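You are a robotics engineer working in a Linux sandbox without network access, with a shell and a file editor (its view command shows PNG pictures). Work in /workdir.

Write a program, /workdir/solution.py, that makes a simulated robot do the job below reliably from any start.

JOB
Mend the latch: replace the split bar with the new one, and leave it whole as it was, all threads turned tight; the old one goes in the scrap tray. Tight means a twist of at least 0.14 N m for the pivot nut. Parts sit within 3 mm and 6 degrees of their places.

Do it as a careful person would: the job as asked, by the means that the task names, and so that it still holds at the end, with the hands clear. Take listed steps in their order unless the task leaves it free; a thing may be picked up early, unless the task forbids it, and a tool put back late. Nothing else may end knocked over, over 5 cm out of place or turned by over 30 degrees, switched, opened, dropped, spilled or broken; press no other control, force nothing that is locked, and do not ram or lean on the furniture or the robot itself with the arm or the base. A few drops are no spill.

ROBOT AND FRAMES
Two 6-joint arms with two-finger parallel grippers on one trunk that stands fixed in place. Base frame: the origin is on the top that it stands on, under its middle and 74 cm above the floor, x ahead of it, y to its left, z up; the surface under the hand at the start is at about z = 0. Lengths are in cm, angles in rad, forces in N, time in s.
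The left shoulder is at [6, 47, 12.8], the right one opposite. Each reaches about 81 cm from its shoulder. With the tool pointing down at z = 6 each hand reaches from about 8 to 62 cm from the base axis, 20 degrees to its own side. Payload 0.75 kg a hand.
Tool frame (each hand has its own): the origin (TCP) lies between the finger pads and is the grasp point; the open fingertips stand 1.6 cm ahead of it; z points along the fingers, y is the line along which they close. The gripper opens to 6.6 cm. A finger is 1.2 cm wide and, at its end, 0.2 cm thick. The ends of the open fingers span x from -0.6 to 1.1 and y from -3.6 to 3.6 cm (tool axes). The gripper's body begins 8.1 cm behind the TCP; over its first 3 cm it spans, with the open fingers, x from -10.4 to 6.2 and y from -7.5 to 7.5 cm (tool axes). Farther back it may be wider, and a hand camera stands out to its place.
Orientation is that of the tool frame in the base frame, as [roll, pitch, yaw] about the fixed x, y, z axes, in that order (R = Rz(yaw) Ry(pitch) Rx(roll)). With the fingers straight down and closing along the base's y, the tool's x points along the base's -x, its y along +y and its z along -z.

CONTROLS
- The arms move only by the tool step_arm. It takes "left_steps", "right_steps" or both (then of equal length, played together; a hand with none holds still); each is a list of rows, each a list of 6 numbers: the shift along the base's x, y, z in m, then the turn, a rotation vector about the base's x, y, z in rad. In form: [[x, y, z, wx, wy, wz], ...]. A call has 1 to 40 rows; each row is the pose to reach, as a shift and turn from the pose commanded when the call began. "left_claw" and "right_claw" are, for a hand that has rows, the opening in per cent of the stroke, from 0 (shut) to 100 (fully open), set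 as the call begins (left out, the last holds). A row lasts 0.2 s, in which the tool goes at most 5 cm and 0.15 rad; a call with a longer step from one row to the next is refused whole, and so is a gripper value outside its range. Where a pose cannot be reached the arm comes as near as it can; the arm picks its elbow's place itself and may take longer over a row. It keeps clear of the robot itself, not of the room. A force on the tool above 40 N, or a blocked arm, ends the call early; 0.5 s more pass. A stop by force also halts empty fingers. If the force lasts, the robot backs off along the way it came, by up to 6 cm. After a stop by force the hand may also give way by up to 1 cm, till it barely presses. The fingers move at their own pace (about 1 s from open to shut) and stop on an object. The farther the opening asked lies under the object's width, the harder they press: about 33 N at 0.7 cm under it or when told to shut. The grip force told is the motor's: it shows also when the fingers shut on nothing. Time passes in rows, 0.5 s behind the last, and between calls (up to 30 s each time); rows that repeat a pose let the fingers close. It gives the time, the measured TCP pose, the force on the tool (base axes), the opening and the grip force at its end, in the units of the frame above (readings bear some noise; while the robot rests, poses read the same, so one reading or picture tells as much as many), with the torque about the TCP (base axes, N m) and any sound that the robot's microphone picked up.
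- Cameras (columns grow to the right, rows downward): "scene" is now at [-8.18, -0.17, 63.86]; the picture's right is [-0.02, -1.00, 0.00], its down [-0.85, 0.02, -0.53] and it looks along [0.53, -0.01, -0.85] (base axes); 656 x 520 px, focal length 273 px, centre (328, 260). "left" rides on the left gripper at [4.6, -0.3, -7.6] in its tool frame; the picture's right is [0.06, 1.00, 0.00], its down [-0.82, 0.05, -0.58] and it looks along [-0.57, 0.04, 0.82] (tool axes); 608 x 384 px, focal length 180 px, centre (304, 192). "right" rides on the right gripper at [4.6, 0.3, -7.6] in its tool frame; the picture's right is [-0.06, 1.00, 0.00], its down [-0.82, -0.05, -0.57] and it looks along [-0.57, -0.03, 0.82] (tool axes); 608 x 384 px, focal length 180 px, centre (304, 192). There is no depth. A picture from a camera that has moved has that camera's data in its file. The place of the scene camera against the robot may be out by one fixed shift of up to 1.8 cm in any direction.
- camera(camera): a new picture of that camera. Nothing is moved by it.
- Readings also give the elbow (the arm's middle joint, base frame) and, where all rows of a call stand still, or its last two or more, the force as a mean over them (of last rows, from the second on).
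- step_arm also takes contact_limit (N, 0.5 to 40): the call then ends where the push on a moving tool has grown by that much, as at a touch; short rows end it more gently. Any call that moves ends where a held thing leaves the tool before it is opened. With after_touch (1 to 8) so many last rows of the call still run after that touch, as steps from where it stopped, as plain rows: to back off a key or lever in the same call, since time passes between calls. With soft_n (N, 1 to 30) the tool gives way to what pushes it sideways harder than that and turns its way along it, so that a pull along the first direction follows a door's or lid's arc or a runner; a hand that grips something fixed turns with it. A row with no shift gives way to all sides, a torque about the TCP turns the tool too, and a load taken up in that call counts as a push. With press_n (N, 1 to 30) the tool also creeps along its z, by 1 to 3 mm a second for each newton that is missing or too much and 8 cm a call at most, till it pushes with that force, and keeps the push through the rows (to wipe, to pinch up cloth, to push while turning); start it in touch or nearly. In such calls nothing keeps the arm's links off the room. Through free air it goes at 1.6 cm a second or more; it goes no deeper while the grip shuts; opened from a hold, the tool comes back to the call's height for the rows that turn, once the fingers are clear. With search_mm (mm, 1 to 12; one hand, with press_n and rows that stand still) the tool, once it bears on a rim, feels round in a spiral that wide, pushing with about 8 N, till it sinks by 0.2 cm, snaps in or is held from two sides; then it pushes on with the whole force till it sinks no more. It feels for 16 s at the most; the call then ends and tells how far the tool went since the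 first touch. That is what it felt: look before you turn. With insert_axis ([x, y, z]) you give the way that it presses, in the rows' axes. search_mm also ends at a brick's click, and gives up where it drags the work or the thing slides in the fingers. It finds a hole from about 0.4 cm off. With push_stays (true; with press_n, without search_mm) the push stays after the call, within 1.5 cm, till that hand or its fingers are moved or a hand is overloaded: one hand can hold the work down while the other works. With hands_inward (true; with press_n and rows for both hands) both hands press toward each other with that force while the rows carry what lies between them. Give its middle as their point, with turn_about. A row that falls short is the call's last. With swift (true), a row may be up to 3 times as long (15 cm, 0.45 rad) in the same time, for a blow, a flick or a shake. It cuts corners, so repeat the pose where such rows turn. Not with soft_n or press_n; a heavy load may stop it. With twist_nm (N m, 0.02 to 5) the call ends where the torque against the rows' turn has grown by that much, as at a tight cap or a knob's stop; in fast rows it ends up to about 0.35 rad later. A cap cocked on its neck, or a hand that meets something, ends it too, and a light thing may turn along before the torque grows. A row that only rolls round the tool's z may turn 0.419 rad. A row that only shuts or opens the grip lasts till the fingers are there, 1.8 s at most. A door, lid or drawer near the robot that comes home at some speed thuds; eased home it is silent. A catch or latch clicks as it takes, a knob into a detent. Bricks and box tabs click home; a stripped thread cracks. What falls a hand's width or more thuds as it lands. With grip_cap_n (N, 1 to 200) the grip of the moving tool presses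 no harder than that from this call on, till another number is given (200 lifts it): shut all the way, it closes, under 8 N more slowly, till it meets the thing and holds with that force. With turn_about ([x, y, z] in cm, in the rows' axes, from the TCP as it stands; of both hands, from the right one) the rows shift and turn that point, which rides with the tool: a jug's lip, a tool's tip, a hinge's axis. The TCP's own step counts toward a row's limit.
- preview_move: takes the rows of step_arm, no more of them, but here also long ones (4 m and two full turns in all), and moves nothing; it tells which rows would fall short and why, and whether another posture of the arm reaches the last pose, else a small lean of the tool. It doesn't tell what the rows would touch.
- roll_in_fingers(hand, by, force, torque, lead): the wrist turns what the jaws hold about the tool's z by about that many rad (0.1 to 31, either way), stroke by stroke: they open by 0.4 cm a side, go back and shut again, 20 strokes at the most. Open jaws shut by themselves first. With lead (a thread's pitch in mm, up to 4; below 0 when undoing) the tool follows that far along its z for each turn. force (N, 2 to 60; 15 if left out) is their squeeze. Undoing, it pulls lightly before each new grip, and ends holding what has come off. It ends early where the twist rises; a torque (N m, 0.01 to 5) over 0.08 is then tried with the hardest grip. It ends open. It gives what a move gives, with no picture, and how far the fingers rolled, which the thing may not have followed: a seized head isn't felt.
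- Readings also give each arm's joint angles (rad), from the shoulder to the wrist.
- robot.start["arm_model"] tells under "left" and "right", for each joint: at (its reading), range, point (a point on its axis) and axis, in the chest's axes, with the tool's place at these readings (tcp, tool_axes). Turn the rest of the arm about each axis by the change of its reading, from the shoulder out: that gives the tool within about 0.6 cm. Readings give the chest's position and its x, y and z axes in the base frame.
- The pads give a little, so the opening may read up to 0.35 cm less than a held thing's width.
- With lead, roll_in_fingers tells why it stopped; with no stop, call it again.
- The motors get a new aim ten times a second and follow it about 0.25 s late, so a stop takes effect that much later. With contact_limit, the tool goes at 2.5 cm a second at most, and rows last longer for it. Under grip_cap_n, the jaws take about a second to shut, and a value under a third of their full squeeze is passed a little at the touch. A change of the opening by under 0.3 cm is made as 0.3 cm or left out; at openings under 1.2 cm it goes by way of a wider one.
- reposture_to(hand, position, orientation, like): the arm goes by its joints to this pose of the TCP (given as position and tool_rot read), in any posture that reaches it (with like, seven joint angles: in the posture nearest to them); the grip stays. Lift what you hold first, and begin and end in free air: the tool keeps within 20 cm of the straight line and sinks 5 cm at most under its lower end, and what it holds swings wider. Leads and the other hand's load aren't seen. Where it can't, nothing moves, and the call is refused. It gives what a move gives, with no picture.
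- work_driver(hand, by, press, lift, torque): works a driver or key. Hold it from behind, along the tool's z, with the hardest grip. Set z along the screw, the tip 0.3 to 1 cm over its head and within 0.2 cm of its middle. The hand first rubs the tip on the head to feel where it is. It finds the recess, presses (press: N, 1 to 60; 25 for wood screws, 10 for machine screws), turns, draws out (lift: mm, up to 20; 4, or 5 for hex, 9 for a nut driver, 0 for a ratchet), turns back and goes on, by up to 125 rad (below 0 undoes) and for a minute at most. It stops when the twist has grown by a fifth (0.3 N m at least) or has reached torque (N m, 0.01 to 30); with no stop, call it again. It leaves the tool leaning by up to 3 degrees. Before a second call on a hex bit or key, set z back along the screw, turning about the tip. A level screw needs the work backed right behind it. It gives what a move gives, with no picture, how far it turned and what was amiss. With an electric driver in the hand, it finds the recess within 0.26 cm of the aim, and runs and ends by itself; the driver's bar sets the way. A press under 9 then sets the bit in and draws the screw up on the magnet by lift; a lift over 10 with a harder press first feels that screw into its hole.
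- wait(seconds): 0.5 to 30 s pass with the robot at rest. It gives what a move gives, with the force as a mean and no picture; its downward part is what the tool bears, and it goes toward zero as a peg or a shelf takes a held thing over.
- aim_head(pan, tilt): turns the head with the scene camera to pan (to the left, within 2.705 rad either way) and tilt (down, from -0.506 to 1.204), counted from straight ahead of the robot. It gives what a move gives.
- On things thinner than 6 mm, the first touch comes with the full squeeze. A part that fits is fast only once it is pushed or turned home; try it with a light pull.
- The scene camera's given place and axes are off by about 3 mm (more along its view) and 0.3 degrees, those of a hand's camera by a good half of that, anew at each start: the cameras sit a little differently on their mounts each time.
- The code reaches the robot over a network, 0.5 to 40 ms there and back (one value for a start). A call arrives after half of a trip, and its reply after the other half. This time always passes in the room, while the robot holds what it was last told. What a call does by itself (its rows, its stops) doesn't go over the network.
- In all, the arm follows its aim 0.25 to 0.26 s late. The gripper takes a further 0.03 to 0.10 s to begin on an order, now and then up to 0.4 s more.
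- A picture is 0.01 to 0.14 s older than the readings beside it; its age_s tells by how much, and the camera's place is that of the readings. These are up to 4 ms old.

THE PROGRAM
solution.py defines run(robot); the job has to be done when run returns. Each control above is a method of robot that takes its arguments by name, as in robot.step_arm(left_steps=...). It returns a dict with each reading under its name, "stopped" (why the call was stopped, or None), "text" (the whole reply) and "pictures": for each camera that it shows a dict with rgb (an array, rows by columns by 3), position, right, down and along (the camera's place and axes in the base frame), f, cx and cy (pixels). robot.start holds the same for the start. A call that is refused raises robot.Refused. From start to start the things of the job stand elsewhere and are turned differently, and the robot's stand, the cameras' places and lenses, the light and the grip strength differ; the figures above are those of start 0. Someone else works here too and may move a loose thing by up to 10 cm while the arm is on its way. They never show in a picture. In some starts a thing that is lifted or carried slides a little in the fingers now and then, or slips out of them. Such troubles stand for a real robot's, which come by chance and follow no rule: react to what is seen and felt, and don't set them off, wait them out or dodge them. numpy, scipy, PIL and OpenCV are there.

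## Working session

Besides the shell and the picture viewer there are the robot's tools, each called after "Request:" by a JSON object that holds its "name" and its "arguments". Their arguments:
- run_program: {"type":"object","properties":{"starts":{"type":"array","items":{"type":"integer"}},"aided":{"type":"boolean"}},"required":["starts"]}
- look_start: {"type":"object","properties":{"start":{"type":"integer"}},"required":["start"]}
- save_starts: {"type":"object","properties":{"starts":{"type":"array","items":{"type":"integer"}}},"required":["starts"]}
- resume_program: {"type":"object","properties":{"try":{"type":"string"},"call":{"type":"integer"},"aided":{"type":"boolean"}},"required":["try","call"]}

Start 0 reads:
t: 0.0
left_position: [32.26, 14.3, 22.52]
left_tool_rot: [3.125, -0.016, 3.138]
left_wrist_force: [-0.9, -0.4, 0.4]
left_ft_torque: [0.01, 0.0, -0.01]
left_width: 6.6
left_gripper_force: 0.1
left_joint angles: [0.892, 0.223, 0.0, 1.29, 0.002, 1.651, 0.888]
left_elbow: [13.8, 37.3, 40.71]
right_position: [31.74, -15.27, 22.56]
right_tool_rot: [-3.126, -0.014, -3.135]
right_wrist_force: [-0.3, 0.0, 0.6]
right_ft_torque: [-0.01, 0.0, 0.01]
right_width: 6.6
right_gripper_force: 0.0
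right_joint angles: [0.888, 0.183, 0.0, 1.344, 0.002, 1.637, 0.881]
right_elbow: [13.09, -38.18, 41.21]
chest position: [-0.0, -0.0, 12.77]
chest axes: [[1.0, 0.0004, 0.0], [-0.0004, 1.0, 0.0], [0.0, 0.0, 1.0]]
head pan, tilt: [-0.021, 1.014]
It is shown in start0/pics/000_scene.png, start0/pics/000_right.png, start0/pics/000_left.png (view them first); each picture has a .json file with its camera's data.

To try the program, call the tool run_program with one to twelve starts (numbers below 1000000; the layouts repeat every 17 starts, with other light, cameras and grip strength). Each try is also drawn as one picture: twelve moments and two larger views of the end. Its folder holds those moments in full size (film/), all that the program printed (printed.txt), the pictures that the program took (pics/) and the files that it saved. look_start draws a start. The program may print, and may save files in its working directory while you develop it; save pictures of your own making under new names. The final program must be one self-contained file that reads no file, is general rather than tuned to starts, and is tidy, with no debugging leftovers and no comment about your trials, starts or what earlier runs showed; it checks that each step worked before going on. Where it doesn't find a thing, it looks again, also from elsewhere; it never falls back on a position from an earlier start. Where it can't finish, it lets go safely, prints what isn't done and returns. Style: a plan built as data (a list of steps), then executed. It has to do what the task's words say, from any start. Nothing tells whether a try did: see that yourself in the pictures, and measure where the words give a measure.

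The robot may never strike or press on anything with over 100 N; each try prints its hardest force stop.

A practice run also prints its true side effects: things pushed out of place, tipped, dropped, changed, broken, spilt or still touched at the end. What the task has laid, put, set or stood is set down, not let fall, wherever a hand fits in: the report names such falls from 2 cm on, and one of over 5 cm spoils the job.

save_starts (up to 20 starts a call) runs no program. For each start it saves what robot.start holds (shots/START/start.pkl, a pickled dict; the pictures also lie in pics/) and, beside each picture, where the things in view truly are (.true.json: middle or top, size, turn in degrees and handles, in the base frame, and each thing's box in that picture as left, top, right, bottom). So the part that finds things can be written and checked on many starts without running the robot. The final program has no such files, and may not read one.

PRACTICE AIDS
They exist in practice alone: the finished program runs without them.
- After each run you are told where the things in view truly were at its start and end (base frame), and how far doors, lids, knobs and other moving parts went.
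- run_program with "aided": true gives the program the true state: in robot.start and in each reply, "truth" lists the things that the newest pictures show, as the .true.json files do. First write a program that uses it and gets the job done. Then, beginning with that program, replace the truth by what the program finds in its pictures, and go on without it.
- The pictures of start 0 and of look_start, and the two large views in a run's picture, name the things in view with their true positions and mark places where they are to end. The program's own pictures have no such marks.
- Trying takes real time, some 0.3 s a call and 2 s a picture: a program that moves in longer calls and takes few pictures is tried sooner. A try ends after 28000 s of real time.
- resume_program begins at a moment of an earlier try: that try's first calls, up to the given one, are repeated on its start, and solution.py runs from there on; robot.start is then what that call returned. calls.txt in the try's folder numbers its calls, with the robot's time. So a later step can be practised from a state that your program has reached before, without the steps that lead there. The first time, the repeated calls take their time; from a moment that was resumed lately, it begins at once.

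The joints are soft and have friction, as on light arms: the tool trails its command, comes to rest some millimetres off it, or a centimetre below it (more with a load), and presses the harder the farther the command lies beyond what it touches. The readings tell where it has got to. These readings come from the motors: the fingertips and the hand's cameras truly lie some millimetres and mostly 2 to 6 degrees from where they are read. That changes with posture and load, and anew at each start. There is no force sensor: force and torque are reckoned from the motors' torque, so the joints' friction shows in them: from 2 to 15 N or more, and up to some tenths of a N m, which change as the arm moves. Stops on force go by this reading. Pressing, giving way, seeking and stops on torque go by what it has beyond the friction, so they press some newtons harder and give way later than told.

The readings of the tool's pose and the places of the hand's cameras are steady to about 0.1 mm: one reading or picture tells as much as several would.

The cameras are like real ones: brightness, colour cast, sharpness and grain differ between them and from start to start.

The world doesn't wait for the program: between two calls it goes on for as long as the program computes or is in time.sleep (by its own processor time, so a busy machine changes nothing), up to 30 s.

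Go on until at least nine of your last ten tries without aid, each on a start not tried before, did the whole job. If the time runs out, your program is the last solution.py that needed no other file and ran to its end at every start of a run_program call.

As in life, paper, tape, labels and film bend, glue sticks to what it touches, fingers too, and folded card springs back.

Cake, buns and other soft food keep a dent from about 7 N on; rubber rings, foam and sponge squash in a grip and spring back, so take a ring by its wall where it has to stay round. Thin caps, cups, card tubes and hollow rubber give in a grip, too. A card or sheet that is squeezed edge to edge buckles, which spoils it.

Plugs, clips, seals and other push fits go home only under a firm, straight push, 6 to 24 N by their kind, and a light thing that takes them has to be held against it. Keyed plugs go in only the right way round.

```bash
cd /workdir; ls -laR . | head -50; cat start0/pics/*.json; nproc; free -g; python3 -V
```

```text
.:
total 16
drwxr-xr-x  4 agent agent 4096 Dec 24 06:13 .
drwxr-xr-x 22 root  root  4096 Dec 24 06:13 ..
drwxr-xr-x  2 agent agent 4096 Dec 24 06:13 pics
drwxr-xr-x  3 agent agent 4096 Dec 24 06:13 start0

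./pics:
total 8
drwxr-xr-x 2 agent agent 4096 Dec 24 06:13 .
drwxr-xr-x 4 agent agent 4096 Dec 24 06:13 ..

./start0:
total 12
drwxr-xr-x 3 agent agent 4096 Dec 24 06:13 .
drwxr-xr-x 4 agent agent 4096 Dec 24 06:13 ..
drwxr-xr-x 2 agent agent 4096 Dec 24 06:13 pics

./start0/pics:
total 1108
drwxr-xr-x 2 agent agent   4096 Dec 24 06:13 .
drwxr-xr-x 3 agent agent   4096 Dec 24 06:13 ..
-rw-r--r-- 1 agent agent    195 Jan  1  1970 000_left.json
-rw-r--r-- 1 agent agent 312445 Jan  1  1970 000_left.png
-rw-r--r-- 1 agent agent    197 Jan  1  1970 000_right.json
-rw-r--r-- 1 agent agent 265018 Jan  1  1970 000_right.png
-rw-r--r-- 1 agent agent    195 Jan  1  1970 000_scene.json
-rw-r--r-- 1 agent agent 530827 Jan  1  1970 000_scene.png
{"position": [27.84, 13.93, 30.15], "right": [-0.0562, 0.9983, 0.0177], "down": [0.8252, 0.0364, 0.5638], "along": [0.5622, 0.0462, -0.8257], "f": 179.9, "cx": 304.0, "cy": 192.0, "age_s": 0.038}{"position": [27.27, -14.92, 30.18], "right": [0.0528, 0.9985, -0.0171], "down": [0.8247, -0.0341, 0.5645], "along": [0.5631, -0.044, -0.8253], "f": 179.9, "cx": 304.0, "cy": 192.0, "age_s": 0.049}{"position": [-8.18, -0.17, 63.86], "right": [-0.0209, -0.9998, 0.0], "down": [-0.8488, 0.0178, -0.5285], "along": [0.5284, -0.0111, -0.849], "f": 272.9, "cx": 328.0, "cy": 260.0, "age_s": 0.043}2
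               total        used        free      shared  buff/cache   available
Mem:               3           0           3           0           0           3
Swap:              0           0           0
Python 3.13.15
```

View /workdir/start0/pics/000_scene.png

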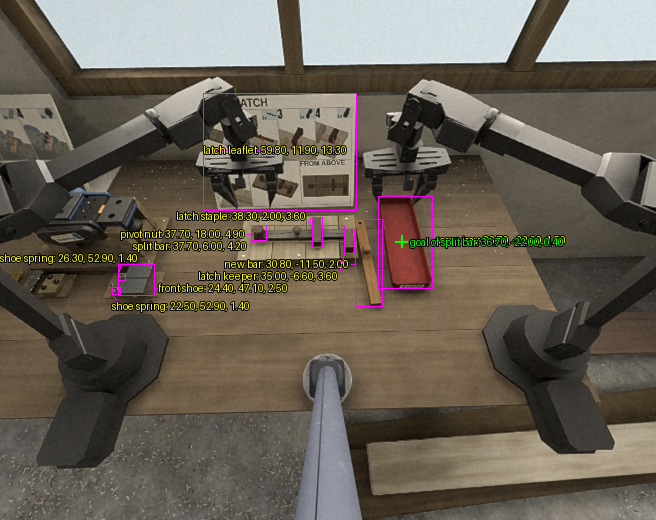

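View /workdir/start0/pics/000_right.png

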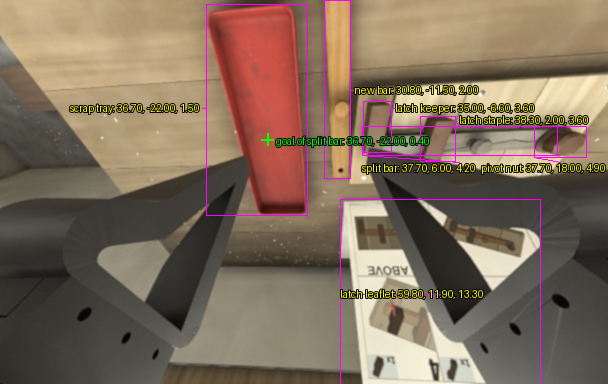

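View /workdir/start0/pics/000_left.png

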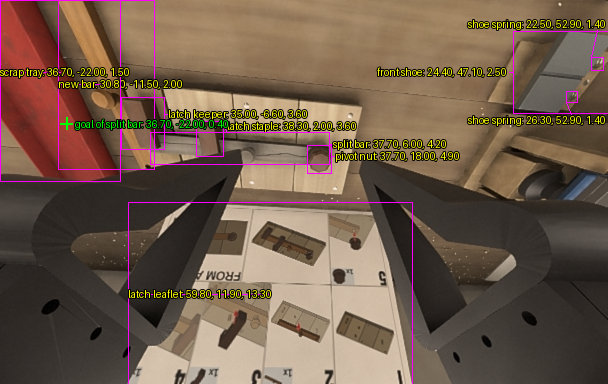

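Request:
{"name": "save_starts", "arguments": {"starts": [0,1,2,3,4,5,6,7,8,9,10,11,12,13,14,15,16]}}

```text
shots/0: start.pkl, pics/000_scene.true.json, pics/000_right.true.json, pics/000_left.true.json
shots/1: start.pkl, pics/000_scene.true.json, pics/000_right.true.json, pics/000_left.true.json
shots/2: start.pkl, pics/000_scene.true.json, pics/000_right.true.json, pics/000_left.true.json
shots/3: start.pkl, pics/000_scene.true.json, pics/000_right.true.json, pics/000_left.true.json
shots/4: start.pkl, pics/000_scene.true.json, pics/000_right.true.json, pics/000_left.true.json
shots/5: start.pkl, pics/000_scene.true.json, pics/000_right.true.json, pics/000_left.true.json
shots/6: start.pkl, pics/000_scene.true.json, pics/000_right.true.json, pics/000_left.true.json
shots/7: start.pkl, pics/000_scene.true.json, pics/000_right.true.json, pics/000_left.true.json
shots/8: start.pkl, pics/000_scene.true.json, pics/000_right.true.json, pics/000_left.true.json
shots/9: start.pkl, pics/000_scene.true.json, pics/000_right.true.json, pics/000_left.true.json
shots/10: start.pkl, pics/000_scene.true.json, pics/000_right.true.json, pics/000_left.true.json
shots/11: start.pkl, pics/000_scene.true.json, pics/000_right.true.json, pics/000_left.true.json
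shots/12: start.pkl, pics/000_scene.true.json, pics/000_right.true.json, pics/000_left.true.json
shots/13: start.pkl, pics/000_scene.true.json, pics/000_right.true.json, pics/000_left.true.json
shots/14: start.pkl, pics/000_scene.true.json, pics/000_right.true.json, pics/000_left.true.json
shots/15: start.pkl, pics/000_scene.true.json, pics/000_right.true.json, pics/000_left.true.json
shots/16: start.pkl, pics/000_scene.true.json, pics/000_right.true.json, pics/000_left.true.json
```

```bash
cd /workdir; ls -R shots/0; cat shots/0/pics/000_scene.true.json; echo; python3 -c "
import pickle
d=pickle.load(open('shots/0/start.pkl','rb'))
for k,v in d.items():
    if k=='pictures':
        for c,p in v.items(): print(c,{kk:(vv if kk!='rgb' else vv.shape) for kk,vv in p.items()})
    else: print(k,repr(v))
"; pip list 2>/dev/null
```

```text
shots/0:
pics
start.pkl

shots/0/pics:
000_left.json
000_left.png
000_left.true.json
000_right.json
000_right.png
000_right.true.json
000_scene.json
000_scene.png
000_scene.true.json
{"time_s": 0.0, "things": [{"name": "new bar", "centre": [30.8, -11.5, 2.0], "size": [27.0, 2.8, 4.0], "yaw": -176.0, "tilt": 0, "foot_top_z": [0.0, 4.0], "box": [355, 219, 382, 306]}, {"name": "latch staple", "centre": [38.3, 2.0, 3.6], "size": [2.4, 8.4, 2.7], "yaw": -90.0, "tilt": 0, "foot_top_z": [2.2, 4.9], "box": [312, 217, 322, 247]}, {"name": "latch keeper", "centre": [35.0, -6.6, 3.6], "size": [2.4, 6.3, 2.7], "yaw": -90.0, "tilt": 0, "foot_top_z": [2.2, 4.9], "box": [344, 229, 354, 253]}, {"name": "pivot nut", "centre": [37.7, 18.0, 4.9], "size": [3.6, 3.6, 2.5], "yaw": -90.0, "tilt": 0, "foot_top_z": [3.7, 6.2], "box": [251, 225, 266, 240]}, {"name": "split bar", "centre": [37.7, 6.0, 4.2], "size": [27.0, 2.8, 4.0], "yaw": -90.0, "tilt": 0, "foot_top_z":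 [2.2, 6.2], "box": [253, 225, 344, 241]}, {"name": "latch scrap", "top": [36.7, -22.0, 0.4], "size": [9.4, 29.4], "yaw": -90.0}, {"name": "scrap tray", "centre": [36.7, -22.0, 1.5], "size": [10.0, 30.0, 3.0], "yaw": -90.0, "tilt": 0, "foot_top_z": [0.0, 3.0], "box": [378, 196, 432, 288]}, {"name": "latch leaflet", "centre": [59.8, 11.9, 13.3], "size": [42.0, 19.3, 26.5], "yaw": -89.0, "tilt": 0, "foot_top_z": [0.0, 26.5], "box": [203, 93, 356, 210]}, {"name": "front shoe", "centre": [24.4, 47.1, 2.5], "size": [5.8, 8.1, 3.3], "yaw": -90.0, "tilt": 0, "foot_top_z": [0.8, 4.1], "box": [118, 264, 154, 295]}, {"name": "shoe spring", "centre": [26.3, 52.9, 1.4], "size": [1.4, 1.4, 1.7], "yaw": -90.0, "tilt": 0, "foot_top_z": [0.6, 2.3], "box": [118, 273, 125, 280]}, {"name": "shoe spring", "centre": [22.5, 52.9, 1.4], "size": [1.4, 1.4, 1.7], "yaw": -90.0, "tilt": 0, "foot_top_z": [0.6, 2.3], "box": [112, 287, 120, 294]}]}
stopped None
text 't: 0.0\nleft_position: [32.26, 14.3, 22.52]\nleft_tool_rot: [3.125, -0.016, 3.138]\nleft_wrist_force: [-0.9, -0.4, 0.4]\nleft_ft_torque: [0.01, 0.0, -0.01]\nleft_width: 6.6\nleft_gripper_force: 0.1\nleft_joint angles: [0.892, 0.223, 0.0, 1.29, 0.002, 1.651, 0.888]\nleft_elbow: [13.8, 37.3, 40.71]\nright_position: [31.74, -15.27, 22.56]\nright_tool_rot: [-3.126, -0.014, -3.135]\nright_wrist_force: [-0.3, 0.0, 0.6]\nright_ft_torque: [-0.01, 0.0, 0.01]\nright_width: 6.6\nright_gripper_force: 0.0\nright_joint angles: [0.888, 0.183, 0.0, 1.344, 0.002, 1.637, 0.881]\nright_elbow: [13.09, -38.18, 41.21]\nchest position: [-0.0, -0.0, 12.77]\nchest axes: [[1.0, 0.0004, 0.0], [-0.0004, 1.0, 0.0], [0.0, 0.0, 1.0]]\nhead pan, tilt: [-0.021, 1.014]'
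t 0.0
left_position [32.26, 14.3, 22.52]
left_tool_rot [3.125, -0.016, 3.138]
left_wrist_force [-0.9, -0.4, 0.4]
left_ft_torque [0.01, 0.0, -0.01]
left_width 6.6
left_gripper_force 0.1
left_joint angles [0.892, 0.223, 0.0, 1.29, 0.002, 1.651, 0.888]
left_elbow [13.8, 37.3, 40.71]
right_position [31.74, -15.27, 22.56]
right_tool_rot [-3.126, -0.014, -3.135]
right_wrist_force [-0.3, 0.0, 0.6]
right_ft_torque [-0.01, 0.0, 0.01]
right_width 6.6
right_gripper_force 0.0
right_joint angles [0.888, 0.183, 0.0, 1.344, 0.002, 1.637, 0.881]
right_elbow [13.09, -38.18, 41.21]
chest position [-0.0, -0.0, 12.77]
chest axes [[1.0, 0.0004, 0.0], [-0.0004, 1.0, 0.0], [0.0, 0.0, 1.0]]
head pan, tilt [-0.021, 1.014]
scene {'position': array([-8.18, -0.17, 63.86]), 'right': array([-0.0209, -0.9998,  0.    ]), 'down': array([-0.8488,  0.0178, -0.5285]), 'along': array([ 0.5284, -0.0111, -0.849 ]), 'f': 272.9, 'cx': 328.0, 'cy': 260.0, 'age_s': 0.043, 'rgb': (520, 656, 3)}
right {'position': array([ 27.27, -14.92,  30.18]), 'right': array([ 0.0528,  0.9985, -0.0171]), 'down': array([ 0.8247, -0.0341,  0.5645]), 'along': array([ 0.5631, -0.044 , -0.8253]), 'f': 179.9, 'cx': 304.0, 'cy': 192.0, 'age_s': 0.049, 'rgb': (384, 608, 3)}
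left {'position': array([27.84, 13.93, 30.15]), 'right': array([-0.0562,  0.9983,  0.0177]), 'down': array([0.8252, 0.0364, 0.5638]), 'along': array([ 0.5622,  0.0462, -0.8257]), 'f': 179.9, 'cx': 304.0, 'cy': 192.0, 'age_s': 0.038, 'rgb': (384, 608, 3)}
arm_model {'left': {'at': [0.89256, 0.22305, 0.0, 1.2898, 0.00192, 1.65161, 0.8882], 'range': [[-3.05433, 3.05433], [-1.81514, 1.22173], [0.0, 0.0], [0.03491, 3.10669], [-3.05433, 3.05433], [-1.8326, 2.19911], [-3.05433, 3.05433]], 'point': [[6.0, 47.0, -4.8], [6.0, 47.0, 0.0], [6.0, 47.0, 0.0], [13.81, 37.31, 27.94], [26.33, 21.76, 29.1], [32.6, 13.99, 29.68], [32.43, 14.16, 19.21]], 'axis': [[0.0, 0.0, -1.0], [0.7787, 0.6274, 0.0], [0.0, 0.0, 0.0], [0.7787, 0.6274, 0.0], [-0.6264, 0.7774, -0.058], [0.7788, 0.6273, -0.0019], [0.0157, -0.0166, 0.9997]], 'slides': [False, False, False, False, False, False, False], 'tcp': [32.29, 14.32, 9.71], 'tool_axes': [[-0.9999, 0.0036, 0.015], [0.0038, 0.9999, 0.0165], [-0.0149, 0.0166, -0.9998]]}, 'right': {'at': [0.88872, 0.18309, 0.0, 1.34425, 0.00122, 1.63625, 0.88139], 'range': [[-3.05433, 3.05433], [-1.81514, 1.22173], [0.0, 0.0], [0.03491, 3.10669], [-3.05433, 3.05433], [-1.8326, 2.19911], [-3.05433, 3.05433]], 'point': [[6.0, -47.0, -4.8], [6.0, -47.0, 0.0], [6.0, -47.0, 0.0], [13.13, -38.22, 28.42], [25.73, -22.71, 29.29], [32.03, -14.95, 29.72], [31.87, -15.12, 19.25]], 'axis': [[0.0, 0.0, 1.0], [-0.7763, 0.6304, 0.0], [0.0, 0.0, 0.0], [-0.7763, 0.6304, 0.0], [0.6298, 0.7755, 0.0435], [-0.7763, 0.6304, 0.0012], [-0.0147, -0.0163, -0.9998]], 'slides': [False, False, False, False, False, False, False], 'tcp': [31.74, -15.28, 9.75], 'tool_axes': [[-0.9999, -0.0064, 0.014], [-0.0067, 0.9998, -0.0162], [-0.0139, -0.0163, -0.9998]]}}
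```

```bash
cd /workdir; mkdir -p v; python3 -c "
import pickle, json, numpy as np, cv2
from PIL import Image
for s in range(17):
    t=json.load(open(f'shots/{s}/pics/000_scene.true.json'))['things']
    print('--',s)
    for x in t:
        print('   ',x['name'],x.get('centre',x.get('top')),x['size'],x['yaw'],x.get('tilt'))
ims=[]
for s in range(17):
    d=pickle.load(open(f'shots/{s}/start.pkl','rb'))
    ims.append(d['pictures']['scene']['rgb'])
ims.append(ims[0]*0)
for k in range(3):
    a=np.vstack([np.hstack(ims[k*6:k*6+3]),np.hstack(ims[k*6+3:k*6+6])])
    Image.fromarray(a).save(f'v/m{k}.png')
d=pickle.load(open(f'shots/0/start.pkl','rb'))
Image.fromarray(cv2.resize(d['pictures']['scene']['rgb'][80:320,180:450],None,fx=5,fy=5,interpolation=cv2.INTER_CUBIC)).save('v/a.png')
"
```

```text
-- 0
    new bar [30.8, -11.5, 2.0] [27.0, 2.8, 4.0] -176.0 0
    latch staple [38.3, 2.0, 3.6] [2.4, 8.4, 2.7] -90.0 0
    latch keeper [35.0, -6.6, 3.6] [2.4, 6.3, 2.7] -90.0 0
    pivot nut [37.7, 18.0, 4.9] [3.6, 3.6, 2.5] -90.0 0
    split bar [37.7, 6.0, 4.2] [27.0, 2.8, 4.0] -90.0 0
    latch scrap [36.7, -22.0, 0.4] [9.4, 29.4] -90.0 None
    scrap tray [36.7, -22.0, 1.5] [10.0, 30.0, 3.0] -90.0 0
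    latch leaflet [59.8, 11.9, 13.3] [42.0, 19.3, 26.5] -89.0 0
    front shoe [24.4, 47.1, 2.5] [5.8, 8.1, 3.3] -90.0 0
    shoe spring [26.3, 52.9, 1.4] [1.4, 1.4, 1.7] -90.0 0
    shoe spring [22.5, 52.9, 1.4] [1.4, 1.4, 1.7] -90.0 0
-- 1
    new bar [14.8, 13.3, 2.0] [27.0, 2.8, 4.0] 68.0 0
    latch staple [38.3, 2.0, 3.6] [2.4, 8.4, 2.7] -90.0 0
    latch keeper [35.0, -6.6, 3.6] [2.4, 6.3, 2.7] -90.0 0
    pivot nut [37.7, 18.0, 4.9] [3.6, 3.6, 2.5] -90.0 0
    split bar [37.7, 6.0, 4.2] [27.0, 2.8, 4.0] -90.0 0
    latch scrap [36.7, -22.0, 0.4] [9.4, 29.4] -90.0 None
    scrap tray [36.7, -22.0, 1.5] [10.0, 30.0, 3.0] -90.0 0
    latch leaflet [58.7, 12.2, 13.3] [42.0, 19.3, 26.5] -90.0 0
    front shoe [24.4, 47.1, 2.5] [5.8, 8.1, 3.3] -90.0 0
    shoe spring [26.3, 52.9, 1.4] [1.4, 1.4, 1.7] -90.0 0
    shoe spring [22.5, 52.9, 1.4] [1.4, 1.4, 1.7] -90.0 0
-- 2
    new bar [24.6, 13.2, 2.0] [27.0, 2.8, 4.0] 88.0 0
    latch staple [38.3, 2.0, 3.6] [2.4, 8.4, 2.7] -90.0 0
    latch keeper [35.0, -6.6, 3.6] [2.4, 6.3, 2.7] -90.0 0
    pivot nut [37.7, 18.0, 4.9] [3.6, 3.6, 2.5] -90.0 0
    split bar [37.7, 6.0, 4.2] [27.0, 2.8, 4.0] -90.0 0
    latch scrap [36.7, -22.0, 0.4] [9.4, 29.4] -90.0 None
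    scrap tray [36.7, -22.0, 1.5] [10.0, 30.0, 3.0] -90.0 0
    latch leaflet [57.9, 17.4, 13.3] [42.0, 19.3, 26.5] -92.0 0
    front shoe [24.4, 47.1, 2.5] [5.8, 8.1, 3.3] -90.0 0
    shoe spring [26.3, 52.9, 1.4] [1.4, 1.4, 1.7] -90.0 0
    shoe spring [22.5, 52.9, 1.4] [1.4, 1.4, 1.7] -90.0 0
-- 3
    new bar [16.0, -16.4, 2.0] [27.0, 2.8, 4.0] 48.0 0
    latch staple [38.3, -18.0, 3.6] [2.4, 8.4, 2.7] -90.0 0
    latch keeper [35.0, -26.6, 3.6] [2.4, 6.3, 2.7] -90.0 0
    pivot nut [37.7, -2.0, 4.9] [3.6, 3.6, 2.5] -90.0 0
    split bar [37.7, -14.0, 4.2] [27.0, 2.8, 4.0] -90.0 0
    latch scrap [36.7, -42.0, 0.4] [9.4, 29.4] -90.0 None
    drum clamp plate [24.4, 54.8, 2.2] [2.7, 7.9, 0.4] -90.0 0
    setting plate [24.4, 60.0, 2.1] [2.4, 7.9, 0.2] -90.0 0
    shoe spring [26.3, 32.9, 1.4] [1.4, 1.4, 1.7] -90.0 0
    shoe spring [22.5, 32.9, 1.4] [1.4, 1.4, 1.7] -90.0 0
    front shoe [24.4, 27.1, 2.5] [5.8, 8.1, 3.3] -90.0 0
    scrap tray [36.7, -42.0, 1.5] [10.0, 30.0, 3.0] -90.0 0
-- 4
    new bar [16.2, 6.2, 2.0] [27.0, 2.8, 4.0] -85.0 0
    latch staple [38.3, 2.0, 3.6] [2.4, 8.4, 2.7] -90.0 0
    latch keeper [35.0, -6.6, 3.6] [2.4, 6.3, 2.7] -90.0 0
    pivot nut [37.7, 18.0, 4.9] [3.6, 3.6, 2.5] -90.0 0
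    split bar [37.7, 6.0, 4.2] [27.0, 2.8, 4.0] -90.0 0
    latch scrap [36.7, -22.0, 0.4] [9.4, 29.4] -90.0 None
    latch leaflet [57.7, 20.0, 13.3] [42.0, 19.3, 26.5] -86.0 0
    scrap tray [36.7, -22.0, 1.5] [10.0, 30.0, 3.0] -90.0 0
    front shoe [24.4, 47.1, 2.5] [5.8, 8.1, 3.3] -90.0 0
    shoe spring [26.3, 52.9, 1.4] [1.4, 1.4, 1.7] -90.0 0
    shoe spring [22.5, 52.9, 1.4] [1.4, 1.4, 1.7] -90.0 0
-- 5
    new bar [17.2, -0.2, 2.0] [27.0, 2.8, 4.0] -75.0 0
    latch staple [38.3, 2.0, 3.6] [2.4, 8.4, 2.7] -90.0 0
    latch keeper [35.0, -6.6, 3.6] [2.4, 6.3, 2.7] -90.0 0
    pivot nut [37.7, 18.0, 4.9] [3.6, 3.6, 2.5] -90.0 0
    split bar [37.7, 6.0, 4.2] [27.0, 2.8, 4.0] -90.0 0
    latch scrap [36.7, -22.0, 0.4] [9.4, 29.4] -90.0 None
    scrap tray [36.7, -22.0, 1.5] [10.0, 30.0, 3.0] -90.0 0
    latch leaflet [58.0, 7.2, 13.3] [42.0, 19.3, 26.5] -85.0 0
    front shoe [24.4, 47.1, 2.5] [5.8, 8.1, 3.3] -90.0 0
    shoe spring [26.3, 52.9, 1.4] [1.4, 1.4, 1.7] -90.0 0
    shoe spring [22.5, 52.9, 1.4] [1.4, 1.4, 1.7] -90.0 0
-- 6
    new bar [12.5, -20.9, 2.0] [27.0, 2.8, 4.0] -33.0 0
    latch staple [38.3, -18.0, 3.6] [2.4, 8.4, 2.7] -90.0 0
    latch keeper [34.9, -26.6, 3.6] [2.4, 6.3, 2.7] -90.0 0
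    pivot nut [37.7, -2.0, 4.9] [3.6, 3.6, 2.5] -90.0 0
    split bar [37.7, -14.0, 4.2] [27.0, 2.8, 4.0] -90.0 0
    latch scrap [36.7, -42.0, 0.4] [9.4, 29.4] -90.0 None
    scrap tray [36.7, -42.0, 1.5] [10.0, 30.0, 3.0] -90.0 0
    drum clamp plate [24.4, 54.8, 2.2] [2.7, 7.9, 0.4] -90.0 0
    setting plate [24.4, 60.0, 2.1] [2.4, 7.9, 0.2] -90.0 0
    shoe spring [26.3, 32.9, 1.4] [1.4, 1.4, 1.7] -90.0 0
    shoe spring [22.5, 32.9, 1.4] [1.4, 1.4, 1.7] -90.0 0
    front shoe [24.4, 27.1, 2.5] [5.8, 8.1, 3.3] -90.0 0
-- 7
    new bar [21.7, 11.0, 2.0] [27.0, 2.8, 4.0] 92.0 0
    latch staple [38.3, 2.0, 3.6] [2.4, 8.4, 2.7] -90.0 0
    latch keeper [34.9, -6.6, 3.6] [2.4, 6.3, 2.7] -90.0 0
    pivot nut [37.7, 18.0, 4.9] [3.6, 3.6, 2.5] -90.0 0
    split bar [37.7, 6.0, 4.2] [27.0, 2.8, 4.0] -90.0 0
    latch scrap [36.7, -22.0, 0.4] [9.4, 29.4] -90.0 None
    scrap tray [36.7, -22.0, 1.5] [10.0, 30.0, 3.0] -90.0 0
    latch leaflet [59.0, 11.0, 13.3] [42.0, 19.3, 26.5] -89.0 0
    front shoe [24.4, 47.1, 2.5] [5.8, 8.1, 3.3] -90.0 0
    shoe spring [26.3, 52.9, 1.4] [1.4, 1.4, 1.7] -90.0 0
    shoe spring [22.5, 52.9, 1.4] [1.4, 1.4, 1.7] -90.0 0
-- 8
    new bar [19.8, -2.2, 2.0] [27.0, 2.8, 4.0] -67.0 0
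    latch staple [38.3, -13.0, 3.6] [2.4, 8.4, 2.7] -90.0 0
    latch keeper [34.9, -21.6, 3.6] [2.4, 6.3, 2.7] -90.0 0
    pivot nut [37.7, 3.0, 4.9] [3.6, 3.6, 2.5] -90.0 0
    split bar [37.7, -9.0, 4.2] [27.0, 2.8, 4.0] -90.0 0
    latch scrap [36.7, -37.0, 0.4] [9.4, 29.4] -90.0 None
    shoe spring [26.3, 37.9, 1.4] [1.4, 1.4, 1.7] -90.0 0
    shoe spring [22.5, 37.9, 1.4] [1.4, 1.4, 1.7] -90.0 0
    front shoe [24.4, 32.1, 2.5] [5.8, 8.1, 3.3] -90.0 0
    scrap tray [36.7, -37.0, 1.5] [10.0, 30.0, 3.0] -90.0 0
-- 9
    new bar [22.4, -12.0, 2.0] [27.0, 2.8, 4.0] -2.0 0
    latch staple [38.3, 2.0, 3.6] [2.4, 8.4, 2.7] -90.0 0
    latch keeper [35.0, -6.6, 3.6] [2.4, 6.3, 2.7] -90.0 0
    pivot nut [37.7, 18.0, 4.9] [3.6, 3.6, 2.5] -90.0 0
    split bar [37.7, 6.0, 4.2] [27.0, 2.8, 4.0] -90.0 0
    latch scrap [36.7, -22.0, 0.4] [9.4, 29.4] -90.0 None
    scrap tray [36.7, -22.0, 1.5] [10.0, 30.0, 3.0] -90.0 0
    latch leaflet [59.1, 13.0, 13.3] [42.0, 19.3, 26.5] -92.0 0
    front shoe [24.4, 47.1, 2.5] [5.8, 8.1, 3.3] -90.0 0
-- 10
    new bar [16.6, -9.9, 2.0] [27.0, 2.8, 4.0] -56.0 0
    latch staple [38.3, -13.0, 3.6] [2.4, 8.4, 2.7] -90.0 0
    latch keeper [35.0, -21.6, 3.6] [2.4, 6.3, 2.7] -90.0 0
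    pivot nut [37.7, 3.0, 4.9] [3.6, 3.6, 2.5] -90.0 0
    split bar [37.7, -9.0, 4.2] [27.0, 2.8, 4.0] -90.0 0
    latch scrap [36.7, -37.0, 0.4] [9.4, 29.4] -90.0 None
    scrap tray [36.7, -37.0, 1.5] [10.0, 30.0, 3.0] -90.0 0
    front shoe [24.4, 32.1, 2.5] [5.8, 8.1, 3.3] -90.0 0
    latch leaflet [61.8, -8.7, 13.3] [42.0, 19.3, 26.5] -91.0 0
    shoe spring [26.3, 37.9, 1.4] [1.4, 1.4, 1.7] -90.0 0
    shoe spring [22.5, 37.9, 1.4] [1.4, 1.4, 1.7] -90.0 0
-- 11
    new bar [34.3, 25.3, 2.0] [27.0, 2.8, 4.0] 1.0 0
    latch staple [38.3, 2.0, 3.6] [2.4, 8.4, 2.7] -90.0 0
    latch keeper [34.9, -6.6, 3.6] [2.4, 6.3, 2.7] -90.0 0
    pivot nut [37.7, 18.0, 4.9] [3.6, 3.6, 2.5] -90.0 0
    split bar [37.7, 6.0, 4.2] [27.0, 2.8, 4.0] -90.0 0
    latch scrap [35.2, -15.7, 0.4] [9.4, 29.4] 93.0 None
    scrap tray [35.2, -15.7, 1.5] [10.0, 30.0, 3.0] 93.0 0
    latch leaflet [62.5, 6.9, 13.3] [42.0, 19.3, 26.5] -87.0 0
    front shoe [24.4, 47.1, 2.5] [5.8, 8.1, 3.3] -90.0 0
    shoe spring [26.3, 52.9, 1.4] [1.4, 1.4, 1.7] -90.0 0
    shoe spring [22.5, 52.9, 1.4] [1.4, 1.4, 1.7] -90.0 0
-- 12
    new bar [15.4, 3.5, 2.0] [27.0, 2.8, 4.0] -57.0 0
    latch staple [38.3, -8.0, 3.6] [2.4, 8.4, 2.7] -90.0 0
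    latch keeper [34.9, -16.6, 3.6] [2.4, 6.3, 2.7] -90.0 0
    pivot nut [37.7, 8.0, 4.9] [3.6, 3.6, 2.5] -90.0 0
    split bar [37.7, -4.0, 4.2] [27.0, 2.8, 4.0] -90.0 0
    latch scrap [36.7, -32.0, 0.4] [9.4, 29.4] -90.0 None
    scrap tray [36.7, -32.0, 1.5] [10.0, 30.0, 3.0] -90.0 0
    latch leaflet [56.9, 0.9, 13.3] [42.0, 19.3, 26.5] -88.0 0
    front shoe [24.4, 37.1, 2.5] [5.8, 8.1, 3.3] -90.0 0
    shoe spring [26.3, 42.9, 1.4] [1.4, 1.4, 1.7] -90.0 0
    shoe spring [22.5, 42.9, 1.4] [1.4, 1.4, 1.7] -90.0 0
-- 13
    new bar [18.4, 14.3, 2.0] [27.0, 2.8, 4.0] 51.0 0
    latch staple [38.3, 2.0, 3.6] [2.4, 8.4, 2.7] -90.0 0
    latch keeper [34.9, -6.6, 3.6] [2.4, 6.3, 2.7] -90.0 0
    pivot nut [37.7, 18.0, 4.9] [3.6, 3.6, 2.5] -90.0 0
    split bar [37.7, 6.0, 4.2] [27.0, 2.8, 4.0] -90.0 0
    latch scrap [36.7, -22.0, 0.4] [9.4, 29.4] -90.0 None
    scrap tray [36.7, -22.0, 1.5] [10.0, 30.0, 3.0] -90.0 0
    latch leaflet [58.6, 8.1, 13.3] [42.0, 19.3, 26.5] -82.0 0
    front shoe [24.4, 47.1, 2.5] [5.8, 8.1, 3.3] -90.0 0
    shoe spring [26.3, 52.9, 1.4] [1.4, 1.4, 1.7] -90.0 0
    shoe spring [22.5, 52.9, 1.4] [1.4, 1.4, 1.7] -90.0 0
-- 14
    new bar [20.4, 3.8, 2.0] [27.0, 2.8, 4.0] 69.0 0
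    latch staple [38.3, 2.0, 3.6] [2.4, 8.4, 2.7] -90.0 0
    latch keeper [35.0, -6.6, 3.6] [2.4, 6.3, 2.7] -90.0 0
    pivot nut [37.7, 18.0, 4.9] [3.6, 3.6, 2.5] -90.0 0
    split bar [37.7, 6.0, 4.2] [27.0, 2.8, 4.0] -90.0 0
    latch scrap [36.7, -22.0, 0.4] [9.4, 29.4] -90.0 None
    scrap tray [36.7, -22.0, 1.5] [10.0, 30.0, 3.0] -90.0 0
    latch leaflet [59.1, 6.7, 13.3] [42.0, 19.3, 26.5] -94.0 0
    front shoe [24.4, 47.1, 2.5] [5.8, 8.1, 3.3] -90.0 0
-- 15
    new bar [18.9, 12.7, 2.0] [27.0, 2.8, 4.0] -54.0 0
    latch staple [38.3, 2.0, 3.6] [2.4, 8.4, 2.7] -90.0 0
    latch keeper [34.9, -6.6, 3.6] [2.4, 6.3, 2.7] -90.0 0
    pivot nut [37.7, 18.0, 4.9] [3.6, 3.6, 2.5] -90.0 0
    split bar [37.7, 6.0, 4.2] [27.0, 2.8, 4.0] -90.0 0
    latch scrap [36.7, -22.0, 0.4] [9.4, 29.4] -90.0 None
    scrap tray [36.7, -22.0, 1.5] [10.0, 30.0, 3.0] -90.0 0
    latch leaflet [57.0, 14.6, 13.3] [42.0, 19.3, 26.5] -89.0 0
    front shoe [24.4, 47.1, 2.5] [5.8, 8.1, 3.3] -90.0 0
    shoe spring [26.3, 52.9, 1.4] [1.4, 1.4, 1.7] -90.0 0
    shoe spring [22.5, 52.9, 1.4] [1.4, 1.4, 1.7] -90.0 0
-- 16
    new bar [17.4, -6.2, 2.0] [27.0, 2.8, 4.0] 128.0 0
    latch staple [38.3, -18.0, 3.6] [2.4, 8.4, 2.7] -90.0 0
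    latch keeper [34.9, -26.6, 3.6] [2.4, 6.3, 2.7] -90.0 0
    pivot nut [37.7, -2.0, 4.9] [3.6, 3.6, 2.5] -90.0 0
    split bar [37.7, -14.0, 4.2] [27.0, 2.8, 4.0] -90.0 0
    latch scrap [36.7, -42.0, 0.4] [9.4, 29.4] -90.0 None
    scrap tray [36.7, -42.0, 1.5] [10.0, 30.0, 3.0] -90.0 0
    shoe spring [26.3, 32.9, 1.4] [1.4, 1.4, 1.7] -90.0 0
    shoe spring [22.5, 32.9, 1.4] [1.4, 1.4, 1.7] -90.0 0
    front shoe [24.4, 27.1, 2.5] [5.8, 8.1, 3.3] -90.0 0
    latch leaflet [59.8, -11.0, 13.3] [42.0, 19.3, 26.5] -98.0 0
```

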